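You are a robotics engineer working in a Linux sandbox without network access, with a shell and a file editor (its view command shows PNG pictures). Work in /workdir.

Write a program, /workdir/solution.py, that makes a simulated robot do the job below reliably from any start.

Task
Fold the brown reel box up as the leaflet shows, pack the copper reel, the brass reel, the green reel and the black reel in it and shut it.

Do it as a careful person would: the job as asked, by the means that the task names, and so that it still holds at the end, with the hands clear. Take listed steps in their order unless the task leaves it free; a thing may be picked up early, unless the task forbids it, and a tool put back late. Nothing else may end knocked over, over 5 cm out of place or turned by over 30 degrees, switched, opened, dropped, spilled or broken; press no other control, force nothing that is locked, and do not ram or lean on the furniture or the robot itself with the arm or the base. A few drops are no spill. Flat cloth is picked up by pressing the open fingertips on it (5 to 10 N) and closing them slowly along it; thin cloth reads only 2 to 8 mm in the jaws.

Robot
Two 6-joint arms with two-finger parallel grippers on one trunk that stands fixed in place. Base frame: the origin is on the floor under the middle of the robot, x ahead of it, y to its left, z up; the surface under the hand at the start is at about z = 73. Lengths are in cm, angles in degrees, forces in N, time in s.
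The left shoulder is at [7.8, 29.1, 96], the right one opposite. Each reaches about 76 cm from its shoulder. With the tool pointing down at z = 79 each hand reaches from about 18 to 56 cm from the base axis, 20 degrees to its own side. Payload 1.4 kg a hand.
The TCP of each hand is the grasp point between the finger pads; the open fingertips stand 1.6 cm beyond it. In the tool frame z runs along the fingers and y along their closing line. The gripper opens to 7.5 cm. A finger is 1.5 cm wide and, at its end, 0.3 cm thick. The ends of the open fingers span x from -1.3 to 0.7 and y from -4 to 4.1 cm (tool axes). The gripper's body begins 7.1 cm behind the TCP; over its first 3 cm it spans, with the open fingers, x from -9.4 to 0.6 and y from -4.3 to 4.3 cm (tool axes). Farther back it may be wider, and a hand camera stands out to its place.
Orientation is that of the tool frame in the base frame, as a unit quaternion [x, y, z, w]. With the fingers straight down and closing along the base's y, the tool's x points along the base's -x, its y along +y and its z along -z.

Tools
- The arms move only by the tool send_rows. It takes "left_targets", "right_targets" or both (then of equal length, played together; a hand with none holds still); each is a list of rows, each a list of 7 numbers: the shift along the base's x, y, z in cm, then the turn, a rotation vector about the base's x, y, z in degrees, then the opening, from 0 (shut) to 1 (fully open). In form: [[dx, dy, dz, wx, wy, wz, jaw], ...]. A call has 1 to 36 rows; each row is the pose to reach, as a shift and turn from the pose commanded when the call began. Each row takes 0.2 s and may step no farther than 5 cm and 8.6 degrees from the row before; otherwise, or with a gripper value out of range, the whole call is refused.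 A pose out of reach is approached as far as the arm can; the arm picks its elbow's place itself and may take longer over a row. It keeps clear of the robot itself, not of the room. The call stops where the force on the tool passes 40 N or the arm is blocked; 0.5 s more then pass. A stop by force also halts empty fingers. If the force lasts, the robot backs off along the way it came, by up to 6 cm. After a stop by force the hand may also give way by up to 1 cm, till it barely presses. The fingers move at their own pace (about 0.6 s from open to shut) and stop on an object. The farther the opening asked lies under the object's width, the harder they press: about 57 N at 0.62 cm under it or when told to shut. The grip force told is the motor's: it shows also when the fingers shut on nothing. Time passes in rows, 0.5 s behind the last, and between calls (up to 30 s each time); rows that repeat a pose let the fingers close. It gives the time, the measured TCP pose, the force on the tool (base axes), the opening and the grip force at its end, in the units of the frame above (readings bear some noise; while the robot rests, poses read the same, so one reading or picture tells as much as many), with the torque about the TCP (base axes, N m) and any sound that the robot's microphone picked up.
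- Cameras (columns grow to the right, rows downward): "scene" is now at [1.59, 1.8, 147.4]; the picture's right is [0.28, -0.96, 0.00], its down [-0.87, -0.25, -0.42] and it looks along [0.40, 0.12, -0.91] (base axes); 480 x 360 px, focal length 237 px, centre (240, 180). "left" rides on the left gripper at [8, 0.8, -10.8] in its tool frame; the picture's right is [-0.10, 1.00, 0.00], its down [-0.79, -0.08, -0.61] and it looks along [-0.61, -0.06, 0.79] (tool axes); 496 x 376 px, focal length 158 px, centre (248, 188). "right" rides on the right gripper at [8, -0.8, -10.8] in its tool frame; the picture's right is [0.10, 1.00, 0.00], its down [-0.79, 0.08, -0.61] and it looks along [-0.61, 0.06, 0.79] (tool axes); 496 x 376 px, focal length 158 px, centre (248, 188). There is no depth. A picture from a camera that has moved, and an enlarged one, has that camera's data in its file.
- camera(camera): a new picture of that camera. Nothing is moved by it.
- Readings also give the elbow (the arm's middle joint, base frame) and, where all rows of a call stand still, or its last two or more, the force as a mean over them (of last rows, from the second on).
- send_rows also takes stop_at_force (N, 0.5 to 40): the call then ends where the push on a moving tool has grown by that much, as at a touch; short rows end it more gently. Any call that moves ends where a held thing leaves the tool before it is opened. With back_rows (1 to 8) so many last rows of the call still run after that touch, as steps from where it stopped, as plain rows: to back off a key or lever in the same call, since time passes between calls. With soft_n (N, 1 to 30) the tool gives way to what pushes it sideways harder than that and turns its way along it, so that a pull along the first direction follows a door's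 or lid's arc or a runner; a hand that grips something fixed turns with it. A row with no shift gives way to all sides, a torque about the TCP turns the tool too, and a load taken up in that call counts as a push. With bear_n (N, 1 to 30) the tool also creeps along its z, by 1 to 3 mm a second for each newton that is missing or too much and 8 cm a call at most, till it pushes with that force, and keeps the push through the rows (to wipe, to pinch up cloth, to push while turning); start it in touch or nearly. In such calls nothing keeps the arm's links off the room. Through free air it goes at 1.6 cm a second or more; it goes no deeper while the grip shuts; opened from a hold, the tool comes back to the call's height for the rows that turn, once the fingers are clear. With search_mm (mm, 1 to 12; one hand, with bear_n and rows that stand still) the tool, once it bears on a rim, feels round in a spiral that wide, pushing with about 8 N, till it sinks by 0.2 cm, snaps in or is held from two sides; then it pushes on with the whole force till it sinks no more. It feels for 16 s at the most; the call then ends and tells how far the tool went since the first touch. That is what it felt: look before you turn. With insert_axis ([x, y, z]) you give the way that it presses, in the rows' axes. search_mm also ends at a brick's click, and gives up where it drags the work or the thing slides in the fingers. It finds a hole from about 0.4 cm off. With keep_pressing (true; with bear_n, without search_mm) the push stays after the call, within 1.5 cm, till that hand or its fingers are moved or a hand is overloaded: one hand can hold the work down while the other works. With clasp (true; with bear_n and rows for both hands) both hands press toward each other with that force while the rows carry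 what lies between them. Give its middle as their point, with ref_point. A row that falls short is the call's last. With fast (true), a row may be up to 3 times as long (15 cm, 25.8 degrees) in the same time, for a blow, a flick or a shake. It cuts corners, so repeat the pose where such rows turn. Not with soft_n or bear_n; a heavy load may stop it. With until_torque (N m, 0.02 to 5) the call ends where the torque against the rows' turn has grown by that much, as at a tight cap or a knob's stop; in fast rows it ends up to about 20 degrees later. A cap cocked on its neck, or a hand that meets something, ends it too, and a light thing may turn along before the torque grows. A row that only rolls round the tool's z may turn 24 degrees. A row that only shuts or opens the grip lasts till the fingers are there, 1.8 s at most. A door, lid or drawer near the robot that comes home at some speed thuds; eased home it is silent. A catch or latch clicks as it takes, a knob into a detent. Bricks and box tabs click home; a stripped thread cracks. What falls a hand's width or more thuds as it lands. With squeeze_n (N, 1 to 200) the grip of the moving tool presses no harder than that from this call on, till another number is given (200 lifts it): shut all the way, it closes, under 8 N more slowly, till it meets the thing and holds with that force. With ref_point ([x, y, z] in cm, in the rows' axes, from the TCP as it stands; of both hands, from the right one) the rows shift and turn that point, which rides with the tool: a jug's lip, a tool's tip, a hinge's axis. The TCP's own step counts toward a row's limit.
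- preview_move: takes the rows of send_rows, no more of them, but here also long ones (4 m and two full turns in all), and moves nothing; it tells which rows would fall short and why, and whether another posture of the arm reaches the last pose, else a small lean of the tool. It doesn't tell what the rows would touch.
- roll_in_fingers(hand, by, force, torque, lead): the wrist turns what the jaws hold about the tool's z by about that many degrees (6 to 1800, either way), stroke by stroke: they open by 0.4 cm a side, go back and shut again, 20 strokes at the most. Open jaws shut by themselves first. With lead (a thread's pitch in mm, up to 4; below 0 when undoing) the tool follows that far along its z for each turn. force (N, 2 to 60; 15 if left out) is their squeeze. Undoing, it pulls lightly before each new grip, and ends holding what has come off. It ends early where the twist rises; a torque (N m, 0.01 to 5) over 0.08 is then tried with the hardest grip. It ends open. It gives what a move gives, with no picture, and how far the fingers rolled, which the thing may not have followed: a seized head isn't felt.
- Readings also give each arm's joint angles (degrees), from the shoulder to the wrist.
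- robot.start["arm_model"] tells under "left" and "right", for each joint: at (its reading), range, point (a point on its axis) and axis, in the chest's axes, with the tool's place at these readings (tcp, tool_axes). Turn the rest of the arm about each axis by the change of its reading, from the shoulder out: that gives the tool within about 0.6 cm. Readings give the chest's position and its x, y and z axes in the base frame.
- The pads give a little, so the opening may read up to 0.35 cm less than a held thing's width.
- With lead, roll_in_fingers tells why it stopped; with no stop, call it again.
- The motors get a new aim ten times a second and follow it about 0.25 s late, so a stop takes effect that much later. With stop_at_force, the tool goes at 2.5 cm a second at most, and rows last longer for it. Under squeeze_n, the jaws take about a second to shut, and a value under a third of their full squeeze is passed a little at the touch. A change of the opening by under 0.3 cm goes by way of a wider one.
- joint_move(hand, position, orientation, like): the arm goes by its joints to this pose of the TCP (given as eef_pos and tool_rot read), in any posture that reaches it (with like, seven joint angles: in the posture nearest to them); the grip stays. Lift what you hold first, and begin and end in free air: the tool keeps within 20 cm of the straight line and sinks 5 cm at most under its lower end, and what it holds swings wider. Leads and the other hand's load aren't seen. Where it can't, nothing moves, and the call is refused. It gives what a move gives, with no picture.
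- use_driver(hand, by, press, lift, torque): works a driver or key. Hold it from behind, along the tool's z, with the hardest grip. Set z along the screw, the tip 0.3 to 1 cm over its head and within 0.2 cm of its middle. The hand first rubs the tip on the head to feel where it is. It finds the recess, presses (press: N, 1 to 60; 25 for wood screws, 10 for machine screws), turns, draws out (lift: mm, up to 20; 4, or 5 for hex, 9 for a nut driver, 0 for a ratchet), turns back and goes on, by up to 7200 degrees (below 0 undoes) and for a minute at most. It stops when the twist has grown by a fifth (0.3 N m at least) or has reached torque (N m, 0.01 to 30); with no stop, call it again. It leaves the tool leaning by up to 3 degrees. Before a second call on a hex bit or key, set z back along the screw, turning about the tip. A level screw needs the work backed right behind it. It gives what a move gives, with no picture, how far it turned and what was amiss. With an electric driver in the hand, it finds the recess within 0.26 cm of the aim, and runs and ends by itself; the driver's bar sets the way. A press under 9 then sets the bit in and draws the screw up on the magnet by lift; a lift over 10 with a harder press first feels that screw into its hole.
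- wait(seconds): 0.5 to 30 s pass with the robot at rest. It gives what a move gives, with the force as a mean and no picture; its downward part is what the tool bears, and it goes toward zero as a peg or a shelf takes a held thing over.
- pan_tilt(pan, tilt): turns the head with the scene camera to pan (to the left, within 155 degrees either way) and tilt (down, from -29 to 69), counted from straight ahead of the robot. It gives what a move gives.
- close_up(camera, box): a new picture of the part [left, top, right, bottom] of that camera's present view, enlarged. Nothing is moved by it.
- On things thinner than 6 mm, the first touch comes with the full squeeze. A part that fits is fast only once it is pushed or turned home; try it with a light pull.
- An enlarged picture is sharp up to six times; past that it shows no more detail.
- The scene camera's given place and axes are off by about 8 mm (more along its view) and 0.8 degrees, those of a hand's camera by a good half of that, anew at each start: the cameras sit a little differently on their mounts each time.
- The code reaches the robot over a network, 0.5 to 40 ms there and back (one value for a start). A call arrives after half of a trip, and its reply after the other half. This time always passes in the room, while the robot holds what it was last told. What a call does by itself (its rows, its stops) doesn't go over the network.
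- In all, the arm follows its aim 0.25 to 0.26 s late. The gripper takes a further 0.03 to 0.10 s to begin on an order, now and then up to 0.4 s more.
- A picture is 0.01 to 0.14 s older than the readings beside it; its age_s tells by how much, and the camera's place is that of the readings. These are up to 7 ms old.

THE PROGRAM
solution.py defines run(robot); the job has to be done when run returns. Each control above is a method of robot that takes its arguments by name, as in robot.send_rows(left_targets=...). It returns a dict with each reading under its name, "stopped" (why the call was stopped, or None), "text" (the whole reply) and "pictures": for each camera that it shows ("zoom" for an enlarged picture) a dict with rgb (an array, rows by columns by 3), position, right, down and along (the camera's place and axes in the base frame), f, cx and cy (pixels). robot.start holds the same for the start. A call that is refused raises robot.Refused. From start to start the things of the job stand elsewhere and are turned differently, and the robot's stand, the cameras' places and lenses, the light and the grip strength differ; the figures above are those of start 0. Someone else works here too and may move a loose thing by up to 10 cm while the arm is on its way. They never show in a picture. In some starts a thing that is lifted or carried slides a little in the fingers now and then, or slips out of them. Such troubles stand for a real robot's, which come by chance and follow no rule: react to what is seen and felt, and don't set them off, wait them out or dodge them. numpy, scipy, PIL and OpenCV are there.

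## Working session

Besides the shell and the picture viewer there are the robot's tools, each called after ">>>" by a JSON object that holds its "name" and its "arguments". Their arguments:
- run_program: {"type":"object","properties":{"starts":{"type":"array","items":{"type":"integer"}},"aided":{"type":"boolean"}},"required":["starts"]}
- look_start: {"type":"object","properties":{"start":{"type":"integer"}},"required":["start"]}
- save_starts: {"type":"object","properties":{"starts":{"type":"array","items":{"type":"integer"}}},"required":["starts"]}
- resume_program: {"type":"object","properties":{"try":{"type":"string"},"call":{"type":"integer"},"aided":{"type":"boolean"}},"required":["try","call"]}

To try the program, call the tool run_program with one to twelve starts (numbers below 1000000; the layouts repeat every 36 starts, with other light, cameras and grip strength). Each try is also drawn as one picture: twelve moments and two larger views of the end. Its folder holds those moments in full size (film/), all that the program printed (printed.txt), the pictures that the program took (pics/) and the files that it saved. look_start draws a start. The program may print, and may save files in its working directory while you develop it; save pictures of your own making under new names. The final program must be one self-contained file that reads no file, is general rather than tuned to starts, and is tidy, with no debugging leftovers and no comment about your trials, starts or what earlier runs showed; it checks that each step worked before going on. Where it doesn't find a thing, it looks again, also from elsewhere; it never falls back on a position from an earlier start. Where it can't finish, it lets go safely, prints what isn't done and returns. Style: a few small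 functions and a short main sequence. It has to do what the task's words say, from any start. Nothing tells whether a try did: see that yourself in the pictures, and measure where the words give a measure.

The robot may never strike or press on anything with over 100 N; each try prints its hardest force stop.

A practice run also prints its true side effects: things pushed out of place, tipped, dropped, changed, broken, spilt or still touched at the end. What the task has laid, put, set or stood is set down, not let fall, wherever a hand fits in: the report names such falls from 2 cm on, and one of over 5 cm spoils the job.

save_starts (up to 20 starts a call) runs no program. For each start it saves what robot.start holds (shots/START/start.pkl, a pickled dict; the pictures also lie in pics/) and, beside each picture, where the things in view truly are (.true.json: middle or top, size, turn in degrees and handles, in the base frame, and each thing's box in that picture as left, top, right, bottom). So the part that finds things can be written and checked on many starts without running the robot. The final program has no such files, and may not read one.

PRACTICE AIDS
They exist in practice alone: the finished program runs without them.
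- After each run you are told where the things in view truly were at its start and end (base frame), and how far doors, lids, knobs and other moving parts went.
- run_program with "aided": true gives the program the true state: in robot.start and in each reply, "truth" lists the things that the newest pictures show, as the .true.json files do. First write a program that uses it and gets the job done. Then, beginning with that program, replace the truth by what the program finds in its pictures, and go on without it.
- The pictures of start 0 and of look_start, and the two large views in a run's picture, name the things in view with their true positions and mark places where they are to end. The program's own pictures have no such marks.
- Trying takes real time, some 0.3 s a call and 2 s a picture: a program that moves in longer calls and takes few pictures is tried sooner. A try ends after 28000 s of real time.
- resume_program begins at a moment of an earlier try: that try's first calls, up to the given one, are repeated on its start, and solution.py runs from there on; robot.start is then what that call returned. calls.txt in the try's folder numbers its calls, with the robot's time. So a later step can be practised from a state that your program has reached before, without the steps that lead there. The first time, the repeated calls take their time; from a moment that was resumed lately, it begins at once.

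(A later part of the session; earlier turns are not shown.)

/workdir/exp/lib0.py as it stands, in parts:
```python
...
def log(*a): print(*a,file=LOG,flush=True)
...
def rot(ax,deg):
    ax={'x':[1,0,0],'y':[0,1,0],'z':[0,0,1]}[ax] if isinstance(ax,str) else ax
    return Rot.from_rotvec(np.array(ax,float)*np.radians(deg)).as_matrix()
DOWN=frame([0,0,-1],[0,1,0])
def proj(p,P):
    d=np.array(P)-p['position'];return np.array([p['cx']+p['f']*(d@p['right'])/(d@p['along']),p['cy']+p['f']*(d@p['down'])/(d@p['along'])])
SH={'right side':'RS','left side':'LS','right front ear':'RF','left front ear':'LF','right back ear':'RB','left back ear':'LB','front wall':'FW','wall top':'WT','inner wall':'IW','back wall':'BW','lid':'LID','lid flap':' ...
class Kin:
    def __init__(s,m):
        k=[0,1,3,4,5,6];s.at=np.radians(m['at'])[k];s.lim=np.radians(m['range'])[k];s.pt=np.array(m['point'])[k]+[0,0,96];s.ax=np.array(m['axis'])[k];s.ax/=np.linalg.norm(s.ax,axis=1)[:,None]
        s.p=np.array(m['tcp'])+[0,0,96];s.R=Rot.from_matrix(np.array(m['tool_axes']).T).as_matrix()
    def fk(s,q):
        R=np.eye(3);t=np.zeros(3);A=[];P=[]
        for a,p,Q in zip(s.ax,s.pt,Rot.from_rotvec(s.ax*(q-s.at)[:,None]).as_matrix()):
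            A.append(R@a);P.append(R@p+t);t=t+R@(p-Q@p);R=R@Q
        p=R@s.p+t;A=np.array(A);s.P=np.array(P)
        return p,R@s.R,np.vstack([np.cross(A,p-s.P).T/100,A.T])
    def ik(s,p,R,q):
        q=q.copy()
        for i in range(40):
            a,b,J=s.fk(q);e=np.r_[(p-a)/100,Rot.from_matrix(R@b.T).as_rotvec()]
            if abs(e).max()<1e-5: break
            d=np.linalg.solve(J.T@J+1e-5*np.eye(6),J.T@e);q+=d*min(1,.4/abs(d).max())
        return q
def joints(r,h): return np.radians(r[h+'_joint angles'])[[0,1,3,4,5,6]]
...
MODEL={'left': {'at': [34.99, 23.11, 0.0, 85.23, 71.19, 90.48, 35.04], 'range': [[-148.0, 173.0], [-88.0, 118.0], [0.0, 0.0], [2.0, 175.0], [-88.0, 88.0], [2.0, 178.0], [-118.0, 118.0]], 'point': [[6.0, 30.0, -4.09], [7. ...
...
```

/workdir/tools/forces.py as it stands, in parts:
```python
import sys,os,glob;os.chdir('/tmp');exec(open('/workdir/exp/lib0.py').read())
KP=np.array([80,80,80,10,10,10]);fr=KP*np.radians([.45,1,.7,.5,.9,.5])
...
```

```bash
cd /workdir && python3 - <<'E'
s=open('exp/lib0.py').read()
model=[l for l in s.split('\n') if l.startswith('MODEL=')][0]
kin=s[s.index('class Kin'):s.index('DATA=[]')]
head=s[:s.index('class Kin')]
open('exp/lib1.py','w').write(head+kin+model+'''
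KP=np.array([80,80,80,10,10,10.]);LAG=np.radians([.45,1,.7,.5,.9,.5])*.8
DATA=[]
HAND={1:'left',-1:'right'}
def cs(a): return np.cos(np.radians(a)),np.sin(np.radians(a))
def rv(R): return Rot.from_matrix(R).as_rotvec()
def ex(v): return Rot.from_rotvec(v).as_matrix()
def ori(yaw=0,lu=0,lv=0):
    """tool down, turned by yaw, its top leaning lu toward +u and lv toward +v"""
    return ex(np.radians([-lv,lu,0]))@rot('z',yaw)@DOWN
class Key:
    def __init__(s,p,R,gap=0,fin=0,F=(0,0,0)): s.p=np.array(p,float);s.R=R;s.gap=gap;s.fin=fin;s.F=np.array(F,float)
    def off(s): return s.R@[-.15,s.fin*s.gap/2,1.6]
    def mix(a,b,t):
        f=lambda x,y:x+(y-x)*t
        return Key(f(a.p,b.p),ex(rv(b.R@a.R.T)*t)@a.R,f(a.gap,b.gap),f(a.fin,b.fin),f(a.F,b.F))
class Bot:
    def __init__(s,robot):
        s.robot=robot;s.T={};s.n=0;s.take(robot.start);s.K={h:Kin(MODEL[HAND[h]]) for h in HAND}
        s.cmd={h:s.pose(h) for h in HAND};s.q={h:joints(s.r,HAND[h]) for h in HAND};s.slip={h:np.zeros(6) for h in HAND};s.key={}
        for h in HAND: s.resync(h)
        if 'STATE' in globals() and STATE: s.cmd,s.q,s.slip,k,s.o,s.B,s.n=pickle.loads(bytes.fromhex(STATE));s.key={h:Key(*k[h]) for h in k}
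    def resync(s,h):
        p,R=s.cmd[h]=s.pose(h);s.key[h]=Key(p+R@[-.15,0,1.6],R,s.key[h].gap if h in s.key else s.r[HAND[h]+'_gripper_width']);s.q[h]=joints(s.r,HAND[h]);s.slip[h]*=0
    def take(s,r):
        if 'left_eef_pos' in r: s.r=r
        for t in r.get('truth',[]): s.T[t['name']]=t
        s.now={t['name'] for t in r.get('truth',[])}
        return r
    def call(s,name,**kw):
        r=s.take(getattr(s.robot,name)(**kw));s.n+=1;return r
    def save(s,tag=None):
        st=(dict(s.cmd),dict(s.q),dict(s.slip),{h:(k.p,k.R,k.gap,k.fin,k.F) for h,k in s.key.items()},getattr(s,'o',None),getattr(s,'B',None),s.n)
        with open('data.pkl','ab') as f: pickle.dump(dict(n=s.n,tag=tag,state=pickle.dumps(st).hex(),r={k:v for k,v in s.r.items() if k not in('pictures','truth')},T=dict(s.T)),f)
    def pose(s,h): return np.array(s.r[HAND[h]+'_eef_pos']),Rot.from_quat(s.r[HAND[h]+'_tool_rot']).as_matrix()
    def truebox(s):
        g=lambda n:np.array(s.T['brown reel box '+n]['pivot'])
        a,b,c,d=g('left side'),g('right side'),g('back wall'),g('front wall');w=(c-d)+rot('z',-90)@(a-b)
        return (a+b+c+d)/4,np.degrees(np.arctan2(w[1],w[0]))
    def boxframe(s):
        o,a=s.truebox();s.o=np.r_[o[:2],73.];s.B=rot('z',a)
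    def ang(s,k): return s.T['brown reel box '+{v:n for n,v in SH.items()}[k]]['now']
    def at(s,p,R=DOWN,gap=0,fin=0,F=(0,0,0)): return Key(s.o+s.B@np.array(p,float),s.B@R,gap,fin,s.B@np.array(F,float))
    def tip(s,h,fin=0):
        p,R=s.pose(h);return s.B.T@(p+R@[-.15,fin*s.r[HAND[h]+'_gripper_width']/2,1.6]-s.o)
    def state(s,tag='',hands=()):
        o,a=s.truebox()
        t=f"#{s.n} {tag} t={s.r['time_s']:.0f} box{np.round(o-[0,0,73.1],1)}{a:.0f}/{s.T['brown reel box']['tilt']} "+' '.join(f"{v}={s.T['brown reel box '+k]['now']:.0f}" for k,v in SH.items() if 'brown reel box '+k in s.now and abs(s.T['brown reel box '+k]['now'])>.5)
        for h in hands:
            k=s.key[h];t+=f" | {HAND[h][0]} tip{np.round(s.tip(h,k.fin),1)} e{np.round(s.tip(h,k.fin)-s.B.T@(k.p-s.o),1)} {np.degrees(np.linalg.norm(rv(s.pose(h)[1]@k.R.T))):.0f}d F{np.round(s.B.T@s.r[HAND[h]+'_force']).astype(int)} w{s.r[HAND[h]+'_gripper_width']:.2f}/{s.r[HAND[h]+'_finger_force']:.0f}"
        log(' '.join(t.split()).replace('[ ','['))
    def aim(s,h,k):
        K=s.K[h];q=K.ik(k.p-k.off(),k.R,s.q[h]);p,_,J=K.fk(q)
        if np.linalg.norm(p-k.p+k.off())>.3 or (q<K.lim[:,0]).any() or (q>K.lim[:,1]).any(): s.bad=(HAND[h],np.degrees(q).round(),np.linalg.norm(p-k.p+k.off()).round(1))
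        s.slip[h]=np.clip(s.slip[h]+(q-s.q[h])/np.radians(.4),-1,1);s.q[h]=q
        return K.fk(q+J.T@np.r_[k.F,np.cross(k.off(),k.F)/100]/KP+LAG*s.slip[h])[:2]
    def go(s,W,step=3.,turn=6.,tag=None,**kw):
        W={h:(w if isinstance(w,list) else [w]) for h,w in W.items()};seq=[];last={h:(*s.cmd[h],s.key[h].gap) for h in W};s.bad=None
        for i in range(max(map(len,W.values()))):
            nx={h:W[h][min(i,len(W[h])-1)] for h in W}
            n=max(1,*[int(np.ceil(max(np.linalg.norm(nx[h].p-nx[h].off()-s.key[h].p+s.key[h].off())/step,np.degrees(np.linalg.norm(rv(nx[h].R@s.key[h].R.T)))/turn,np.linalg.norm(nx[h].F-s.key[h].F)/12)-1e-6)) for h in W])
            for j in range(1,n+1):
                ks={h:s.key[h].mix(nx[h],j/n) for h in W};new={h:(*s.aim(h,ks[h]),ks[h].gap) for h in W}
                m=max(1,*[int(np.ceil(max(np.linalg.norm(new[h][0]-last[h][0])/4.8,np.degrees(np.linalg.norm(rv(new[h][1]@last[h][1].T)))/8))) for h in W])
                for t in np.arange(1,m+1)/m: seq.append({h:(last[h][0]+(new[h][0]-last[h][0])*t,ex(rv(new[h][1]@last[h][1].T)*t)@last[h][1],last[h][2]+(new[h][2]-last[h][2])*t) for h in W})
                last=new
            s.key.update(nx)
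        if s.bad: log('   !! ik',s.bad)
        for a in range(0,len(seq),36):
            part=seq[a:a+36]
            s.call('send_rows',**{HAND[h]+'_targets':[[*map(float,r[h][0]-s.cmd[h][0]),*map(float,np.degrees(rv(r[h][1]@s.cmd[h][1].T))),float(np.clip(r[h][2]/7.5,0,1))] for r in part] for h in W},**kw)
            extra=[l[:230] for l in s.r['text'].split('\\n') if not l.startswith(('left_','right_','chest','head','time_s','stops so far','left joints allow','right joints allow'))]
            if extra: log('   >>',extra)
            for h in W:
                s.cmd[h]=part[-1][h][:2]
                if s.r['stopped']: s.resync(h)
            s.save(tag)
            if s.r['stopped']: break
        if tag is not None: s.state(tag,tuple(W))
        return s.r
    def slow(s,W,tag='',**kw):
        W={h:(w if isinstance(w,list) else [w]) for h,w in W.items()}
        for i in range(max(map(len,W.values()))): s.go({h:w[min(i,len(w)-1)] for h,w in W.items()},tag=f'{tag}{i}',**kw)
    def cam(s,c='scene'):
        r=s.call('camera',camera=c);s.save()
        if c=='scene': s.pic=r['pictures'][c]
        return r['pictures'][c]
    def zoom(s,P=(0,0,2),w=45):
        P=s.o+s.B@np.array(P,float);c=proj(s.pic,P);w=w*s.pic['f']/np.linalg.norm(P-s.pic['position']);h=w*.75
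        return s.call('close_up',camera='scene',box=[int(c[0]-w/2),int(c[1]-h/2),int(c[0]+w/2),int(c[1]+h/2)])['pictures']['zoom']
    def park(s,h): return Key([30,30*h,90],DOWN,s.key[h].gap)
    def begin(s):
        s.go({h:s.park(h) for h in HAND},step=4.5)
        s.call('pan_tilt',pan=0,tilt=60);s.cam();s.boxframe()
''')
E
cat > tools/mk.py <<'E'
# usage: mk.py eN [run call]  -> solution.py (with the library state of that moment embedded for resume)
import sys,glob,pickle
def load(run):
    f=open(glob.glob(f'/workdir/runs/{int(run):03d}_*')[0]+'/data.pkl','rb');D=[]
    while True:
        try: D.append(pickle.load(f))
        except EOFError: return D
if __name__=='__main__':
    st=''
    if len(sys.argv)>2: st=[d for d in load(sys.argv[2]) if d['n']==int(sys.argv[3])][-1]['state']
    open('/workdir/solution.py','w').write(open('/workdir/exp/lib1.py').read()+f'STATE={st!r}\n'+''.join(open(f'/workdir/exp/{e}.py').read() for e in sys.argv[1].split(',')))
E
cat > exp/e3.py <<'E'
def run(robot):
    b=Bot(robot);b.begin()
    for h in (-1,1):
        b.boxframe()
        O=lambda v,z,lean,gap,F=(0,0,0):b.at([2,h*v,z],ori(0,0,h*lean),gap,h,F)
        I=lambda v,lean,gap,N:b.at([2,h*v,.3],ori(0,0,h*lean),gap,-h,[0,0,-N])
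        b.go({h:O(15.1,3,9,7.4),-h:b.park(-h)},step=4.5)
        b.go({h:[O(15.1,0,9,7.4,[0,0,-3]),O(13.9,0,9,7.4,[0,-3*h,-3])]},step=1,tag='touch')
        b.slow({h:[O(13.9,0,8,7.3,[0,0,-22]),O(13.9,0,4,6.7,[0,0,-25]),I(7.8,0,6.1,25),I(8.2,-4,5.7,25),I(8.4,-12,5.4,25),I(8.5,-25,5.1,22),I(8.6,-42,4.8,20)]},tag='pinch',turn=4)
        b.go({h:[I(8.6,-35,6,0),b.at([2,h*9,7],ori(0,0,-h*20),7,-h)]},tag='off')
E
python3 tools/mk.py e3
```

```text
(no output)
```

>>> {"name": "run_program", "arguments": {"starts": [11,0,3,7], "aided": true}}

```text
start 11: the program ran to its end; ended at 31 s after 23 calls; force stops 3, the hardest at 44 N; side effects: none; picture: runs/017_start11/film.png
truly, at the start (base frame, cm): brown reel box middle [38.4, -0.5, 73.1], turned -93.0 degrees; copper reel middle [26.1, -39.8, 74.0], turned -164.0 degrees; brown reel box inside top [38.6, -0.5, 73.3], turned -93.0 degrees; brass reel middle [27.3, 18.8, 74.0], turned -94.0 degrees; green reel middle [46.5, -28.7, 74.0], turned -96.0 degrees; black reel middle [35.6, 18.5, 74.0], turned 61.0 degrees; brown reel box left front ear middle [29.8, 11.6, 73.1], turned to -0.0 degrees (shut 90.0, open 0.0); brown reel box left side middle [39.1, 11.2, 73.1], turned to 0.0 degrees (shut 90.0, open 0.0); brown reel box front wall middle [29.2, 0.0, 73.1], turned to -0.0 degrees (shut 90.0, open 0.0); brown reel box wall top middle [26.3, 0.1, 73.1], turned to -0.0 degrees (shut 90.0, open 0.0); brown reel box inner wall middle [23.5, 0.3, 73.1], turned to -0.0 degrees (shut 90.0, open 0.0); brown reel box left back ear middle [48.2, 10.7, 73.1], turned to 0.0 degrees (shut 90.0, open 0.0); brown reel box right front ear middle [28.6, -11.7, 73.1], turned to -0.0 degrees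 (shut 90.0, open 0.0); brown reel box back wall middle [47.7, -1.0, 73.1], turned to -0.0 degrees (shut 90.0, open 0.0); brown reel box right side middle [37.8, -12.2, 73.1], turned to 0.0 degrees (shut 90.0, open 0.0); brown reel box right back ear middle [47.0, -12.7, 73.1], turned to 0.0 degrees (shut 90.0, open 0.0)
truly, at the end (base frame, cm): brown reel box middle [39.9, -0.6, 73.2], turned -93.0 degrees; copper reel middle [26.1, -39.8, 74.0], turned -164.0 degrees; brown reel box inside top [40.1, -0.6, 73.3], turned -93.0 degrees; brass reel middle [27.3, 18.8, 74.0], turned -94.0 degrees; green reel middle [46.5, -28.7, 74.0], turned -96.0 degrees; black reel middle [35.6, 18.5, 74.0], turned 61.0 degrees; brown reel box left side middle [40.5, 11.1, 73.2], turned to 0.9 degrees (shut 90.0, open 0.0); brown reel box left back ear middle [49.7, 10.6, 73.2], turned to 0.4 degrees (shut 90.0, open 0.0); brown reel box left front ear middle [31.3, 11.6, 73.2], turned to 0.6 degrees (shut 90.0, open 0.0); brown reel box back wall middle [49.1, -1.1, 73.2], turned to -0.0 degrees (shut 90.0, open 0.0); brown reel box front wall middle [30.7, -0.1, 73.2], turned to 0.4 degrees (shut 90.0, open 0.0); brown reel box left lid wing middle [58.7, 9.0, 73.2], turned to 0.0 degrees (shut 90.0, open 0.0); brown reel box wall top middle [27.8, 0.1, 73.2], turned to -0.0 degrees (shut 90.0, open 0.0); brown reel box inner wall middle [25.0, 0.2, 73.2], turned to -0.1 degrees (shut 90.0, open 0.0); brown reel box lid middle [57.8, -1.5, 73.2], turned to -0.0 degrees (shut 90.0, open 0.0); brown reel box right front ear middle [30.0, -11.8, 73.2], turned to 0.3 degrees (shut 90.0, open 0.0)
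truly, parts that move: brown reel box left front ear turns from 90 (shut) to 0 (open) degrees: -0 at the start, -0 to 0.6 on the way, 0.6 at the end; brown reel box left side turns from 90 (shut) to 0 (open) degrees: 0 at the start, 0 to 3.6 on the way, 0.9 at the end; brown reel box front wall turns from 90 (shut) to 0 (open) degrees: -0 at the start, -0 to 0.6 on the way, 0.4 at the end; brown reel box wall top turns from 90 (shut) to 0 (open) degrees: -0 at the start, -0 to -0 on the way, -0 at the end; brown reel box inner wall turns from 90 (shut) to 0 (open) degrees: -0 at the start, -0.1 to -0 on the way, -0.1 at the end; brown reel box left back ear turns from 90 (shut) to 0 (open) degrees: 0 at the start, 0 to 0.4 on the way, 0.4 at the end; brown reel box right front ear turns from 90 (shut) to 0 (open) degrees: -0 at the start, -0 to 0.3 on the way, 0.3 at the end; brown reel box back wall turns from 90 (shut) to 0 (open) degrees: -0 at the start, -0 to 0.2 on the way, -0 at the end

start 0: the program ran to its end; ended at 29 s after 23 calls; force stops 1, the hardest at 43 N; side effects: none; picture: runs/017_start0/film.png
truly, at the start (base frame, cm): brown reel box middle [38.1, 4.8, 73.1], turned -96.0 degrees; copper reel middle [19.8, -11.7, 74.0], turned -4.0 degrees; brown reel box inside top [38.3, 4.8, 73.3], turned -96.0 degrees; brass reel middle [21.8, 30.1, 74.0], turned -62.0 degrees; green reel middle [32.0, -16.0, 74.0], turned -86.0 degrees; black reel middle [53.9, 26.8, 74.0], turned -71.0 degrees; brown reel box right side middle [36.9, -6.9, 73.1], turned to 0.0 degrees (shut 90.0, open 0.0); brown reel box right front ear middle [27.7, -5.9, 73.1], turned to -0.0 degrees (shut 90.0, open 0.0); brown reel box right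 back ear middle [46.0, -7.8, 73.1], turned to 0.0 degrees (shut 90.0, open 0.0); brown reel box front wall middle [28.9, 5.7, 73.1], turned to -0.0 degrees (shut 90.0, open 0.0); brown reel box left front ear middle [30.1, 17.4, 73.1], turned to -0.0 degrees (shut 90.0, open 0.0); brown reel box wall top middle [26.1, 6.0, 73.1], turned to -0.0 degrees (shut 90.0, open 0.0); brown reel box inner wall middle [23.2, 6.3, 73.1], turned to -0.0 degrees (shut 90.0, open 0.0); brown reel box left side middle [39.3, 16.4, 73.1], turned to 0.0 degrees (shut 90.0, open 0.0); brown reel box back wall middle [47.3, 3.8, 73.1], turned to -0.0 degrees (shut 90.0, open 0.0); brown reel box right lid wing middle [55.1, -7.7, 73.1], turned to 0.0 degrees (shut 90.0, open 0.0)
truly, at the end (base frame, cm): brown reel box middle [38.5, 3.8, 73.2], turned -96.0 degrees; copper reel middle [19.8, -11.7, 74.0], turned -4.0 degrees; brown reel box inside top [38.7, 3.8, 73.3], turned -96.0 degrees; brass reel middle [21.8, 30.1, 74.0], turned -62.0 degrees; green reel middle [32.0, -16.0, 74.0], turned -86.0 degrees; black reel middle [53.9, 26.8, 74.0], turned -71.0 degrees; brown reel box left side middle [39.6, 15.4, 73.8], turned to 14.0 degrees (shut 90.0, open 0.0); brown reel box left back ear middle [48.8, 14.5, 73.8], turned to 0.5 degrees (shut 90.0, open 0.0); brown reel box left front ear middle [30.4, 16.3, 73.8], turned to 0.1 degrees (shut 90.0, open 0.0); brown reel box back wall middle [47.7, 2.9, 73.2], turned to 0.0 degrees (shut 90.0, open 0.0); brown reel box left lid wing middle [57.7, 12.6, 73.2], turned to 0.2 degrees (shut 90.0, open 0.0); brown reel box front wall middle [29.3, 4.7, 73.2], turned to 0.5 degrees (shut 90.0, open 0.0); brown reel box wall top middle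 [26.5, 5.0, 73.2], turned to -0.1 degrees (shut 90.0, open 0.0); slide block middle [48.0, -28.5, 73.8], turned 0.0 degrees; brown reel box lid middle [56.4, 2.1, 73.2], turned to -0.1 degrees (shut 90.0, open 0.0); brown reel box inner wall middle [23.6, 5.3, 73.2], turned to -0.1 degrees (shut 90.0, open 0.0)
truly, parts that move: brown reel box right side turns from 90 (shut) to 0 (open) degrees: 0 at the start, 0 to 0.9 on the way, 0.9 at the end; brown reel box right front ear turns from 90 (shut) to 0 (open) degrees: -0 at the start, -0 to 0.3 on the way, 0.3 at the end; brown reel box right back ear turns from 90 (shut) to 0 (open) degrees: 0 at the start, 0 to 0.8 on the way, 0.8 at the end; brown reel box front wall turns from 90 (shut) to 0 (open) degrees: -0 at the start, -0 to 0.5 on the way, 0.5 at the end; brown reel box left front ear turns from 90 (shut) to 0 (open) degrees: -0 at the start, -0 to 0.2 on the way, 0.1 at the end; brown reel box wall top turns from 90 (shut) to 0 (open) degrees: -0 at the start, -0.1 to -0 on the way, -0.1 at the end; brown reel box inner wall turns from 90 (shut) to 0 (open) degrees: -0 at the start, -0.1 to -0 on the way, -0.1 at the end; brown reel box left side turns from 90 (shut) to 0 (open) degrees: 0 at the start, 0 to 26.7 on the way, 14 at the end

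start 3: the program ran to its end; ended at 30 s after 23 calls; force stops 0; side effects: reel box left side is still touched; picture: runs/017_start3/film.png
truly, at the start (base frame, cm): brown reel box middle [31.1, -3.9, 73.1], turned -94.0 degrees; copper reel middle [40.0, -21.5, 74.0], turned -14.0 degrees; brown reel box inside top [31.3, -3.9, 73.3], turned -94.0 degrees; brass reel middle [38.0, 17.5, 74.0], turned 109.0 degrees; green reel middle [30.8, -31.6, 74.0], turned 67.0 degrees; black reel middle [52.1, 18.5, 74.0], turned -72.0 degrees; brown reel box left side middle [32.0, 7.8, 73.1], turned to 0.0 degrees (shut 90.0, open 0.0); brown reel box left back ear middle [41.1, 7.2, 73.1], turned to 0.0 degrees (shut 90.0, open 0.0); brown reel box left front ear middle [22.7, 8.4, 73.1], turned to -0.0 degrees (shut 90.0, open 0.0); brown reel box back wall middle [40.3, -4.5, 73.1], turned to -0.0 degrees (shut 90.0, open 0.0); brown reel box front wall middle [21.9, -3.2, 73.1], turned to -0.0 degrees (shut 90.0, open 0.0); brown reel box wall top middle [19.1, -3.0, 73.1], turned to -0.0 degrees (shut 90.0, open 0.0); brown reel box right side middle [30.3, -15.6, 73.1], turned to 0.0 degrees (shut 90.0, open 0.0); brown reel box left lid wing middle [50.1, 5.4, 73.1], turned to 0.0 degrees (shut 90.0, open 0.0); brown reel box inner wall middle [16.2, -2.8, 73.1], turned to -0.0 degrees (shut 90.0, open 0.0); brown reel box right front ear middle [21.1, -14.9, 73.1], turned to -0.0 degrees (shut 90.0, open 0.0)
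truly, at the end (base frame, cm): brown reel box middle [31.2, -3.9, 73.1], turned -94.0 degrees; copper reel middle [40.0, -21.5, 74.0], turned -14.0 degrees; brown reel box inside top [31.3, -4.0, 73.3], turned -94.0 degrees; brass reel middle [38.0, 17.5, 74.0], turned 109.0 degrees; green reel middle [30.8, -31.6, 74.0], turned 67.0 degrees; black reel middle [52.1, 18.5, 74.0], turned -72.0 degrees; brown reel box left side middle [32.0, 7.7, 73.6], turned to 10.7 degrees (shut 90.0, open 0.0); brown reel box left back ear middle [41.1, 7.0, 73.6], turned to 0.1 degrees (shut 90.0, open 0.0); brown reel box left front ear middle [22.7, 8.3, 73.6], turned to 0.1 degrees (shut 90.0, open 0.0); brown reel box back wall middle [40.4, -4.6, 73.2], turned to 0.1 degrees (shut 90.0, open 0.0); brown reel box front wall middle [22.0, -3.3, 73.2], turned to 0.5 degrees (shut 90.0, open 0.0); brown reel box wall top middle [19.1, -3.1, 73.2], turned to -0.0 degrees (shut 90.0, open 0.0); brown reel box left lid wing middle [50.1, 5.4, 73.2], turned to 0.2 degrees (shut 90.0, open 0.0); brown reel box inner wall middle [16.2, -2.9, 73.2], turned to -0.0 degrees (shut 90.0, open 0.0); brown reel box lid middle [49.0, -5.2, 73.2], turned to -0.1 degrees (shut 90.0, open 0.0); brown reel box right side middle [30.3, -15.6, 73.3], turned to 3.7 degrees (shut 90.0, open 0.0)
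truly, parts that move: brown reel box left side turns from 90 (shut) to 0 (open) degrees: 0 at the start, 0 to 31.4 on the way, 10.7 at the end; brown reel box left back ear turns from 90 (shut) to 0 (open) degrees: 0 at the start, 0 to 0.1 on the way, 0.1 at the end; brown reel box left front ear turns from 90 (shut) to 0 (open) degrees: -0 at the start, -0 to 0.1 on the way, 0.1 at the end; brown reel box back wall turns from 90 (shut) to 0 (open) degrees: -0 at the start, -0 to 0.2 on the way, 0.1 at the end; brown reel box front wall turns from 90 (shut) to 0 (open) degrees: -0 at the start, -0 to 0.5 on the way, 0.5 at the end; brown reel box wall top turns from 90 (shut) to 0 (open) degrees: -0 at the start, -0 to -0 on the way, -0 at the end; brown reel box right side turns from 90 (shut) to 0 (open) degrees: 0 at the start, 0 to 17.2 on the way, 3.7 at the end; brown reel box left lid wing turns from 90 (shut) to 0 (open) degrees: 0 at the start, 0 to 0.2 on the way, 0.2 at the end

start 7: the program ran to its end; ended at 31 s after 23 calls; force stops 4, the hardest at 42 N; side effects: none; picture: runs/017_start7/film.png
truly, at the start (base frame, cm): brown reel box middle [40.2, 7.2, 73.1], turned -76.0 degrees; copper reel middle [34.0, -17.1, 74.0], turned 7.0 degrees; brown reel box inside top [40.3, 7.3, 73.3], turned -76.0 degrees; brass reel middle [40.9, 24.7, 74.0], turned -98.0 degrees; green reel middle [48.8, -22.4, 74.0], turned -128.0 degrees; black reel middle [28.9, 24.5, 74.0], turned -35.0 degrees; brown reel box right front ear middle [34.1, -6.4, 73.1], turned to -0.0 degrees (shut 90.0, open 0.0); brown reel box left side middle [37.3, 18.6, 73.1], turned to 0.0 degrees (shut 90.0, open 0.0); brown reel box left front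 ear middle [28.3, 16.2, 73.1], turned to -0.0 degrees (shut 90.0, open 0.0); brown reel box right side middle [43.1, -4.1, 73.1], turned to 0.0 degrees (shut 90.0, open 0.0); brown reel box left back ear middle [46.1, 20.8, 73.1], turned to 0.0 degrees (shut 90.0, open 0.0); brown reel box front wall middle [31.2, 4.9, 73.1], turned to -0.0 degrees (shut 90.0, open 0.0); brown reel box wall top middle [28.4, 4.2, 73.1], turned to -0.0 degrees (shut 90.0, open 0.0); brown reel box right back ear middle [52.0, -1.8, 73.1], turned to 0.0 degrees (shut 90.0, open 0.0); brown reel box back wall middle [49.1, 9.5, 73.1], turned to -0.0 degrees (shut 90.0, open 0.0); brown reel box inner wall middle [25.7, 3.5, 73.1], turned to -0.0 degrees (shut 90.0, open 0.0)
truly, at the end (base frame, cm): brown reel box middle [40.4, 6.0, 73.2], turned -77.0 degrees; copper reel middle [34.0, -17.1, 74.0], turned 7.0 degrees; brown reel box inside top [40.6, 6.1, 73.3], turned -77.0 degrees; brass reel middle [40.9, 25.3, 74.0], turned -96.0 degrees; green reel middle [48.8, -22.4, 74.0], turned -128.0 degrees; black reel middle [28.9, 24.5, 74.0], turned -35.0 degrees; brown reel box left side middle [37.7, 17.4, 73.2], turned to 0.4 degrees (shut 90.0, open 0.0); brown reel box left back ear middle [46.6, 19.5, 73.2], turned to 0.5 degrees (shut 90.0, open 0.0); brown reel box left front ear middle [28.7, 15.3, 73.2], turned to 0.3 degrees (shut 90.0, open 0.0); brown reel box back wall middle [49.4, 8.2, 73.2], turned to 0.0 degrees (shut 90.0, open 0.0); brown reel box left lid wing middle [55.7, 20.6, 73.2], turned to 0.1 degrees (shut 90.0, open 0.0); brown reel box front wall middle [31.4, 3.9, 73.2], turned to 0.3 degrees (shut 90.0, open 0.0); brown reel box lid middle [57.9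, 10.2, 73.2], turned to -0.0 degrees (shut 90.0, open 0.0); brown reel box wall top middle [28.6, 3.2, 73.2], turned to -0.0 degrees (shut 90.0, open 0.0); brown reel box inner wall middle [25.9, 2.6, 73.2], turned to 0.0 degrees (shut 90.0, open 0.0); brown reel box right side middle [43.1, -5.4, 73.2], turned to -0.0 degrees (shut 90.0, open 0.0)
truly, parts that move: brown reel box right front ear turns from 90 (shut) to 0 (open) degrees: -0 at the start, -0 to 0.4 on the way, 0.4 at the end; brown reel box left side turns from 90 (shut) to 0 (open) degrees: 0 at the start, 0 to 0.4 on the way, 0.4 at the end; brown reel box left front ear turns from 90 (shut) to 0 (open) degrees: -0 at the start, -0 to 0.3 on the way, 0.3 at the end; brown reel box right side turns from 90 (shut) to 0 (open) degrees: 0 at the start, 0 to 0.5 on the way, -0 at the end; brown reel box left back ear turns from 90 (shut) to 0 (open) degrees: 0 at the start, 0 to 0.5 on the way, 0.5 at the end; brown reel box front wall turns from 90 (shut) to 0 (open) degrees: -0 at the start, -0 to 0.3 on the way, 0.3 at the end; brown reel box wall top turns from 90 (shut) to 0 (open) degrees: -0 at the start, -0 to -0 on the way, -0 at the end; brown reel box right back ear turns from 90 (shut) to 0 (open) degrees: 0 at the start, 0 to 0.4 on the way, 0.4 at the end
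```

```bash
cd /workdir; for r in $(ls -d runs/* | tail -4); do echo $r; cat $r/log.txt; done
```

```text
runs/017_start0
#5 touch t=6 box[38.1 4.8 0. ]-6/0 | r tip[1.6 -14.3 0. ] e[-0.4 -0.4 0. ] 1d F[-1 -5 4] w7.50/0
#6 pinch0 t=8 box[38.1 4.8 0. ]-6/0 | r tip[1.6 -14.5 -0.3] e[-0.4 -0.6 -0.3] 1d F[-2 -2 23] w7.47/0
#7 pinch1 t=8 box[38.1 4.8 0. ]-6/0 | r tip[1.5 -14.5 -0.3] e[-0.5 -0.6 -0.3] 1d F[-2 -7 24] w6.62/0
#8 pinch2 t=10 box[38.1 4.8 0. ]-6/0 | r tip[1.5 -8. 0.1] e[-0.5 -0.2 -0.2] 1d F[0 -2 26] w6.15/0
#9 pinch3 t=11 box[38.1 4.7 0. ]-6/0 | r tip[1.5 -8. 0.1] e[-0.5 0.2 -0.2] 2d F[-2 0 25] w5.72/0
#10 pinch4 t=12 box[38.2 4.7 0.1]-6/0 | r tip[1.5 -8. 0.1] e[-0.5 0.4 -0.2] 2d F[-2 -1 24] w5.40/0
#11 pinch5 t=14 box[38.2 4.6 0.1]-6/0 | r tip[1.6 -8. 0.1] e[-0.4 0.5 -0.2] 1d F[-1 -1 22] w5.02/0
   !! ik ('right', array([ 43.,  91.,  14., 109., 116.,  57.]), np.float64(3.2))
   >> ['stopped in row 3 (right hand): the force on the tool passed its limit at 43 N (the readings are from after the stop); the commanded pose is now the measured one']
#12 pinch6 t=15 box[38.6 5. 0.1]-6/0 RS=1 RB=1 | r tip[2. -9.9 1.6] e[0. 0. 0.] 0d F[2 1 3] w5.08/0
   !! ik ('right', array([ 40.,  75.,  37.,  91., 110.,  50.]), np.float64(0.0))
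   >> ['right hand out of reach, approached as far as the arm can: row 1 (row 1: joint 4 at its end (1 is at the shoulder); short by 0.5 cm and 5.0 degrees)']
#13 off t=16 box[38.6 5. 0.1]-6/0 RS=1 RB=1 | r tip[1.9 -7.5 0.6] e[-0.1 1.5 -6.4] 7d F[5 5 3] w5.36/0
#15 touch t=19 box[38.5 4.4 0.1]-6/0 | l tip[1.9 12.8 0. ] e[-0.1 -1.1 0. ] 2d F[-1 2 2] w7.49/0
#16 pinch0 t=20 box[38.5 4.4 0.1]-6/0 | l tip[1.8 13.1 -0.3] e[-0.2 -0.8 -0.3] 2d F[-3 -1 20] w7.45/0
#17 pinch1 t=21 box[38.5 4.4 0.1]-6/0 | l tip[1.8 13. -0.3] e[-0.2 -0.9 -0.3] 2d F[-3 -1 22] w6.63/0
#18 pinch2 t=22 box[38.5 4.4 0. ]-6/0 LS=1 | l tip[1.8 6.9 -0.1] e[-0.2 -0.9 -0.4] 1d F[-1 0 20] w6.31/13
#19 pinch3 t=23 box[38.6 4.3 0. ]-6/0 LS=4 | l tip[1.8 7.1 -0.1] e[-0.2 -1.1 -0.4] 3d F[-1 0 22] w5.86/7
#20 pinch4 t=24 box[38.6 4.3 0. ]-6/0 LS=12 | l tip[1.8 7.2 -0.1] e[-0.2 -1.2 -0.4] 3d F[-2 1 22] w5.58/9
#21 pinch5 t=26 box[38.6 4.2 0. ]-6/0 LS=27 | l tip[1.9 7.2 -0. ] e[-0.1 -1.3 -0.3] 3d F[-2 0 20] w5.27/7
   >> ['stopped in row 5 (left hand): the held thing left the tool; the commanded pose is now the measured one']
#22 pinch6 t=28 box[38.6 4.2 0. ]-6/0 LS=14 | l tip[1.4 10.1 2.5] e[0. 0. 0.] 0d F[1 -1 -1] w4.74/0
#23 off t=29 box[38.6 4.1 0.1]-6/0 LS=14 | l tip[2.5 8.2 5.8] e[0.5 -0.8 -1.2] 4d F[2 -1 0] w7.02/0
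runs/017_start11
#5 touch t=6 box[38.4 -0.5 0. ]-3/0 | r tip[1.8 -14.4 0. ] e[-0.2 -0.5 0. ] 1d F[2 -5 6] w7.49/0
#6 pinch0 t=7 box[38.4 -0.5 0. ]-3/0 | r tip[1.7 -14.6 -0.2] e[-0.3 -0.7 -0.2] 2d F[0 -1 24] w7.46/0
#7 pinch1 t=8 box[38.4 -0.5 0. ]-3/0 | r tip[1.7 -14.6 -0.2] e[-0.3 -0.7 -0.2] 2d F[-1 -1 25] w6.69/0
#8 pinch2 t=9 box[38.4 -0.7 0.1]-3/0 | r tip[1.7 -8.4 -0. ] e[-0.3 -0.6 -0.3] 1d F[0 -2 26] w6.13/0
#9 pinch3 t=10 box[38.4 -0.8 0.1]-3/0 RS=1 | r tip[1.7 -8.4 0. ] e[-0.3 -0.2 -0.3] 1d F[0 -2 25] w5.73/0
#10 pinch4 t=11 box[38.4 -0.8 0.1]-3/0 RS=1 | r tip[1.7 -8.3 0.1] e[-0.3 0.1 -0.2] 1d F[-2 -2 26] w5.33/0
#11 pinch5 t=13 box[38.4 -0.8 0.1]-3/0 RS=1 | r tip[1.8 -8.3 0.3] e[-0.2 0.2 -0. ] 1d F[-1 -2 23] w5.09/0
   !! ik ('right', array([ 39.,  86.,  24., 100., 120.,  50.]), np.float64(0.0))
   >> ['stopped in row 5 (right hand): the force on the tool passed its limit at 42 N (the readings are from after the stop); the commanded pose is now the measured one']
#12 pinch6 t=14 box[38.4 -0.8 0.1]-3/0 RS=1 | r tip[1. -11.1 2.4] e[0. 0. 0.] 0d F[2 0 1] w4.48/0
#13 off t=16 box[39.2 0.2 0.1]-2/0 RS=1 | r tip[3.1 -7.6 6.4] e[1.1 1.4 -0.6] 4d F[3 2 0] w6.96/0
#15 touch t=20 box[39.2 0. 0. ]-2/0 RS=1 | l tip[1.5 13.4 0. ] e[-0.5 -0.5 0. ] 1d F[-3 3 0] w7.50/1
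#16 pinch0 t=20 box[39.2 0. 0.1]-2/0 RS=1 | l tip[1.5 13.5 -0.2] e[-0.5 -0.4 -0.2] 2d F[-3 1 20] w7.46/0
#17 pinch1 t=22 box[39.2 0. 0.1]-2/0 RS=1 | l tip[1.5 13.6 -0.3] e[-0.5 -0.3 -0.3] 2d F[-1 0 23] w6.68/0
#18 pinch2 t=23 box[39.2 -0.2 0.1]-2/0 RS=1 LS=4 | l tip[1.5 7.1 -0. ] e[-0.5 -0.7 -0.3] 2d F[-1 0 23] w6.34/13
   >> ['stopped in row 1 (left hand): the force on the tool passed its limit at 40 N (the readings are from after the stop); the commanded pose is now the measured one']
#19 pinch3 t=24 box[39.2 -0.6 0. ]-2/0 RS=1 LS=1 | l tip[1.3 10.1 0.5] e[0. 0. 0.] 0d F[1 0 1] w5.74/0
#20 pinch4 t=26 box[39.2 -0.4 0.1]-2/0 RS=1 LS=1 | l tip[1.6 7.6 -0.1] e[-0.4 -0.8 -0.4] 1d F[0 -1 27] w5.40/0
#21 pinch5 t=28 box[39.3 -0.3 0.1]-2/0 RS=1 LS=1 | l tip[1.7 7.6 -0.2] e[-0.3 -0.9 -0.5] 1d F[-2 -1 24] w5.00/0
   !! ik ('left', array([ 39., 101.,  -7., 114., 122.,  45.]), np.float64(1.4))
   >> ['stopped in row 5 (left hand): the force on the tool passed its limit at 44 N (the readings are from after the stop); the commanded pose is now the measured one']
#22 pinch6 t=29 box[39.8 -0.5 0. ]-3/0 RS=1 LS=1 LF=1 FW=1 | l tip[2.2 9.4 1.7] e[0. 0. 0.] 0d F[-4 4 1] w4.59/0
#23 off t=31 box[39.8 -0.5 0.1]-3/0 LS=1 LF=1 | l tip[1.9 8.8 6.2] e[-0.1 -0.2 -0.8] 2d F[5 -3 -2] w7.02/0
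runs/017_start3
#5 touch t=6 box[31.2 -3.8 0. ]-4/0 | r tip[1.6 -14.4 0. ] e[-0.4 -0.5 0. ] 1d F[-1 -5 5] w7.49/0
#6 pinch0 t=7 box[31.2 -3.8 0. ]-4/0 | r tip[1.6 -14.7 -0.1] e[-0.4 -0.8 -0.1] 1d F[0 -1 22] w7.48/0
#7 pinch1 t=8 box[31.2 -3.8 0.1]-4/0 | r tip[1.6 -14.6 -0.1] e[-0.4 -0.7 -0.1] 2d F[0 -5 25] w6.68/0
#8 pinch2 t=9 box[31.2 -4. 0.1]-4/0 RS=4 | r tip[1.6 -8.2 0.1] e[-0.4 -0.4 -0.2] 2d F[1 -2 27] w6.21/6
#9 pinch3 t=10 box[31.2 -3.9 0.1]-4/0 RS=8 | r tip[1.6 -8.4 0.2] e[-0.4 -0.2 -0.1] 1d F[0 -3 28] w5.95/11
#10 pinch4 t=11 box[31.2 -3.9 0.1]-4/0 RS=17 | r tip[1.6 -8.4 0.2] e[-0.4 0. -0.1] 1d F[-1 -2 26] w5.88/18
#11 pinch5 t=13 box[31.2 -3.6 0.1]-4/0 RS=4 | r tip[1.7 -8.9 0.3] e[-0.3 -0.4 0. ] 1d F[-2 -2 23] w4.99/0
#12 pinch6 t=14 box[31.2 -3.6 0.1]-4/0 RS=4 | r tip[1.7 -8.8 0.4] e[-0.3 -0.2 0.1] 1d F[-2 -2 20] w4.72/0
#13 off t=16 box[31.2 -3.6 0. ]-4/0 RS=4 | r tip[1.9 -8.9 7. ] e[-0.1 0.1 -0. ] 0d F[2 2 0] w6.98/0
#15 touch t=19 box[31.2 -3.8 0.1]-4/0 RS=4 | l tip[1.5 14. 0. ] e[-0.5 0.1 0. ] 1d F[-1 6 7] w7.51/0
#16 pinch0 t=20 box[31.2 -3.8 0.1]-4/0 RS=4 | l tip[1.6 14.2 -0.1] e[-0.4 0.3 -0.1] 1d F[0 2 24] w7.48/0
#17 pinch1 t=21 box[31.2 -3.8 0.1]-4/0 RS=4 | l tip[1.5 14.2 -0.1] e[-0.5 0.3 -0.1] 1d F[0 0 27] w6.65/0
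#18 pinch2 t=22 box[31.2 -3.8 0.1]-4/0 RS=4 LS=4 | l tip[1.5 8. 0.1] e[-0.5 0.2 -0.2] 2d F[-1 2 26] w6.39/14
#19 pinch3 t=24 box[31.2 -3.9 0.1]-4/0 RS=4 LS=8 | l tip[1.6 8.2 0.2] e[-0.4 0. -0.1] 1d F[-1 2 26] w6.00/16
#20 pinch4 t=25 box[31.2 -4. 0.1]-4/0 RS=4 LS=17 | l tip[1.6 8.5 0.3] e[-0.4 0.1 -0. ] 1d F[0 2 27] w5.62/12
#21 pinch5 t=26 box[31.2 -4. 0.1]-4/0 RS=4 LS=31 | l tip[1.6 8.5 0.4] e[-0.4 0. 0.1] 1d F[0 2 24] w5.37/7
   !! ik ('left', array([ 49.,  76.,  46.,  91., 118.,  54.]), np.float64(0.0))
   >> ['stopped in row 5 (left hand): the held thing left the tool; the commanded pose is now the measured one']
#22 pinch6 t=28 box[31.2 -4. 0. ]-4/0 RS=4 LS=14 | l tip[0.6 12.4 3.3] e[0. 0. 0.] 0d F[2 -1 1] w4.80/0
   !! ik ('left', array([ 48.,  71.,  54.,  89., 118.,  51.]), np.float64(0.0))
   >> ['left hand out of reach, approached as far as the arm can: row 1 (row 1: joint 4 at its end (1 is at the shoulder); short by 0.8 cm and 5.0 degrees)']
#23 off t=30 box[31.2 -4. 0.1]-4/0 RS=4 LS=11 | l tip[0.4 10.6 1.4] e[-1.6 1.6 -5.6] 27d F[0 -1 0] w5.17/0
runs/017_start7
#5 touch t=6 box[40.2 7.2 0. ]14/0 | r tip[1.8 -14.1 0. ] e[-0.2 -0.2 0. ] 1d F[-4 -5 6] w7.50/0
#6 pinch0 t=7 box[40.2 7.2 0. ]14/0 | r tip[1.7 -14.2 -0.5] e[-0.3 -0.3 -0.5] 1d F[-1 1 20] w7.45/0
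#7 pinch1 t=8 box[40.2 7.2 0.1]14/0 | r tip[1.6 -14. -0.6] e[-0.4 -0.1 -0.6] 1d F[-2 -4 24] w6.65/0
#8 pinch2 t=9 box[40.2 7.3 0.1]14/0 | r tip[1.5 -7.5 -0.2] e[-0.5 0.3 -0.5] 1d F[2 0 24] w6.09/0
#9 pinch3 t=11 box[40.2 7.2 0.1]14/0 | r tip[1.7 -7.4 -0.1] e[-0.3 0.8 -0.4] 1d F[-1 1 24] w5.72/0
   >> ['stopped in row 2 (right hand): the force on the tool passed its limit at 40 N (the readings are from after the stop); the commanded pose is now the measured one']
#10 pinch4 t=11 box[40.2 7.4 0.1]14/0 | r tip[1.7 -9.9 0.6] e[0. 0. 0.] 0d F[3 2 4] w5.43/0
   !! ik ('right', array([ 41.,  84.,  21.,  86., 112.,  29.]), np.float64(2.5))
   >> ['stopped in row 6 (right hand): the force on the tool passed its limit at 42 N (the readings are from after the stop); the commanded pose is now the measured one']
#11 pinch5 t=13 box[40.9 7.8 0.1]15/0 | r tip[4.6 -8.5 1.9] e[0. 0. 0.] 0d F[-3 -1 6] w5.39/0
   !! ik ('right', array([ 46.,  90.,  16.,  99., 125.,  39.]), np.float64(6.3))
   >> ['stopped in row 8 (right hand): the force on the tool passed its limit at 40 N (the readings are from after the stop); the commanded pose is now the measured one']
#12 pinch6 t=16 box[41.9 8.2 0.1]15/0 | r tip[3.8 -8.4 1.7] e[0. 0. 0.] 0d F[3 2 2] w5.02/0
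   !! ik ('right', array([ 38.,  76.,  21.,  91., 108.,  25.]), np.float64(1.6))
   >> ['right hand out of reach, approached as far as the arm can: row 4 (row 4: joint 4 at its end (1 is at the shoulder); short by 0.7 cm and 3.0 degrees)']
#13 off t=18 box[41.5 7.2 0.1]14/0 | r tip[1.8 -8.1 -0.3] e[-0.2 0.9 -7.3] 13d F[4 3 5] w6.05/0
   >> ['stopped in row 5 (left hand): the force on the tool passed its limit at 40 N (the readings are from after the stop); the commanded pose is now the measured one']
#15 touch t=21 box[40.5 5.6 0.1]13/0 | l tip[1.7 10.3 0.6] e[0. 0. 0.] 0d F[0 -1 2] w7.48/0
#16 pinch0 t=22 box[40.5 5.6 0.1]13/0 | l tip[1.7 14. -0.3] e[-0.3 0.1 -0.3] 1d F[-2 1 22] w7.50/0
#17 pinch1 t=23 box[40.5 5.6 0.1]13/0 | l tip[1.6 14. -0.3] e[-0.4 0.1 -0.3] 1d F[-2 1 24] w6.65/0
#18 pinch2 t=24 box[40.5 5.7 0.1]13/0 | l tip[1.5 7.8 -0. ] e[-0.5 0. -0.3] 1d F[-2 2 25] w6.09/0
#19 pinch3 t=25 box[40.5 5.8 0.1]13/0 | l tip[1.6 7.8 0. ] e[-0.4 -0.4 -0.3] 2d F[0 2 25] w5.67/0
#20 pinch4 t=26 box[40.5 5.8 0.1]13/0 | l tip[1.6 7.8 0.1] e[-0.4 -0.6 -0.2] 2d F[-1 1 24] w5.41/0
#21 pinch5 t=28 box[40.5 5.8 0.1]13/0 | l tip[1.7 7.7 0.3] e[-0.3 -0.8 -0. ] 2d F[-2 1 23] w4.98/0
   !! ik ('left', array([ 29.,  77.,  44.,  91., 119.,  52.]), np.float64(0.0))
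#22 pinch6 t=29 box[40.5 5.9 0.1]13/0 | l tip[1.6 7.6 0.3] e[-0.4 -1. 0. ] 3d F[-7 5 24] w4.70/0
#23 off t=31 box[40.4 6. 0.1]13/0 | l tip[2.1 8.9 6.9] e[0.1 -0.1 -0.1] 1d F[1 -2 0] w7.06/0
```

```bash
cd /workdir
cat > exp/e4.py <<'E'
def run(robot):
    b=Bot(robot);b.begin();out=[('zoom',b.zoom((5,0,0),75),b.truebox(),None)]
    rng=np.random.default_rng(1)
    for h in (-1,1):
        for u,v,z,yaw,lu,lv,gap in [(0,12,6,0,0,0,7.5),(0,12,2,0,0,10,0),(0,12,2,0,0,-15,4),(0,12,3,0,0,35,0),(-10,10,4,0,0,0,0),(-8,0,4,-90,0,0,7.5),(0,0,4,-45,0,15,0),(8,0,4,-90,-15,0,0),(8,8,4,0,-25,0,0),(0,-5,4,0,0,25,0),(-5,0,12,40,0,0,0),(0,12,2,0,0,10,0)]:
            b.go({h:b.at([u,h*v,z],ori(h*yaw,lu,h*lv),gap),-h:b.park(-h)},step=4.5,turn=7.5)
            p=b.cam(HAND[h]);out.append((h,p,joints(b.r,HAND[h]),b.pose(h),b.r[HAND[h]+'_gripper_width'],b.q[h].copy(),b.slip[h].copy(),b.r[HAND[h]+'_force']))
        for F in [(0,0,-4),(0,0,-25),(0,8,-25),(0,-8,-25)]:
            b.go({h:[b.at([0,h*15.5,0],ori(),0,0,F)]*3},step=1)
            p=b.cam(HAND[h]);out.append((h,p,joints(b.r,HAND[h]),b.pose(h),b.r[HAND[h]+'_gripper_width'],b.q[h].copy(),b.slip[h].copy(),b.r[HAND[h]+'_force']))
        b.go({h:b.at([0,h*15.5,6])})
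    pickle.dump(out,open('cal.pkl','wb'))
    b.call('pan_tilt',pan=120,tilt=0);b.cam()
E
python3 tools/mk.py e4
```

```text
(no output)
```

>>> {"name": "run_program", "arguments": {"starts": [0], "aided": true}}

```text
start 0: the program ran to its end; ended at 69 s after 72 calls; force stops 0; side effects: none; picture: runs/018_start0/film.png
truly, at the start (base frame, cm): brown reel box middle [38.1, 4.8, 73.1], turned -96.0 degrees; copper reel middle [19.8, -11.7, 74.0], turned -4.0 degrees; brown reel box inside top [38.3, 4.8, 73.3], turned -96.0 degrees; brass reel middle [21.8, 30.1, 74.0], turned -62.0 degrees; green reel middle [32.0, -16.0, 74.0], turned -86.0 degrees; black reel middle [53.9, 26.8, 74.0], turned -71.0 degrees; brown reel box right side middle [36.9, -6.9, 73.1], turned to 0.0 degrees (shut 90.0, open 0.0); brown reel box right front ear middle [27.7, -5.9, 73.1], turned to -0.0 degrees (shut 90.0, open 0.0); brown reel box right back ear middle [46.0, -7.8, 73.1], turned to 0.0 degrees (shut 90.0, open 0.0); brown reel box front wall middle [28.9, 5.7, 73.1], turned to -0.0 degrees (shut 90.0, open 0.0); brown reel box left front ear middle [30.1, 17.4, 73.1], turned to -0.0 degrees (shut 90.0, open 0.0); brown reel box wall top middle [26.1, 6.0, 73.1], turned to -0.0 degrees (shut 90.0, open 0.0); brown reel box inner wall middle [23.2, 6.3, 73.1], turned to -0.0 degrees (shut 90.0, open 0.0); brown reel box left side middle [39.3, 16.4, 73.1], turned to 0.0 degrees (shut 90.0, open 0.0); brown reel box back wall middle [47.3, 3.8, 73.1], turned to -0.0 degrees (shut 90.0, open 0.0); brown reel box right lid wing middle [55.1, -7.7, 73.1], turned to 0.0 degrees (shut 90.0, open 0.0)
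truly, at the end (base frame, cm): brown reel box middle [38.1, 4.8, 73.1], turned -96.0 degrees; copper reel middle [19.8, -11.7, 74.0], turned -4.0 degrees; brown reel box inside top [38.3, 4.8, 73.3], turned -96.0 degrees; brass reel middle [21.8, 30.1, 74.0], turned -62.0 degrees; green reel middle [32.0, -16.0, 74.0], turned -86.0 degrees; black reel middle [53.9, 26.8, 74.0], turned -71.0 degrees; brown reel box left side middle [39.3, 16.4, 73.1], turned to 0.0 degrees (shut 90.0, open 0.0); brown reel box left front ear middle [30.1, 17.4, 73.1], turned to -0.0 degrees (shut 90.0, open 0.0); brown reel box left back ear middle [48.4, 15.5, 73.1], turned to 0.0 degrees (shut 90.0, open 0.0); brown reel box front wall middle [28.9, 5.7, 73.1], turned to -0.0 degrees (shut 90.0, open 0.0); brown reel box back wall middle [47.3, 3.8, 73.1], turned to -0.0 degrees (shut 90.0, open 0.0); brown reel box left lid wing middle [57.3, 13.4, 73.1], turned to 0.0 degrees (shut 90.0, open 0.0); brown reel box wall top middle [26.1, 6.0, 73.1], turned to -0.0 degrees (shut 90.0, open 0.0); brown reel box inner wall middle [23.2, 6.3, 73.1], turned to -0.0 degrees (shut 90.0, open 0.0); brown reel box lid middle [55.9, 2.9, 73.1], turned to -0.0 degrees (shut 90.0, open 0.0); slide block middle [48.0, -28.5, 73.8], turned 0.0 degrees
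truly, parts that move: brown reel box right side turns from 90 (shut) to 0 (open) degrees: 0 at the start, 0 to 0 on the way, 0 at the end; brown reel box right front ear turns from 90 (shut) to 0 (open) degrees: -0 at the start, -0 to -0 on the way, -0 at the end; brown reel box right back ear turns from 90 (shut) to 0 (open) degrees: 0 at the start, 0 to 0 on the way, 0 at the end; brown reel box front wall turns from 90 (shut) to 0 (open) degrees: -0 at the start, -0 to -0 on the way, -0 at the end; brown reel box left front ear turns from 90 (shut) to 0 (open) degrees: -0 at the start, -0 to -0 on the way, -0 at the end; brown reel box wall top turns from 90 (shut) to 0 (open) degrees: -0 at the start, -0 to -0 on the way, -0 at the end; brown reel box inner wall turns from 90 (shut) to 0 (open) degrees: -0 at the start, -0 to -0 on the way, -0 at the end; brown reel box left side turns from 90 (shut) to 0 (open) degrees: 0 at the start, 0 to 0 on the way, 0 at the end
```

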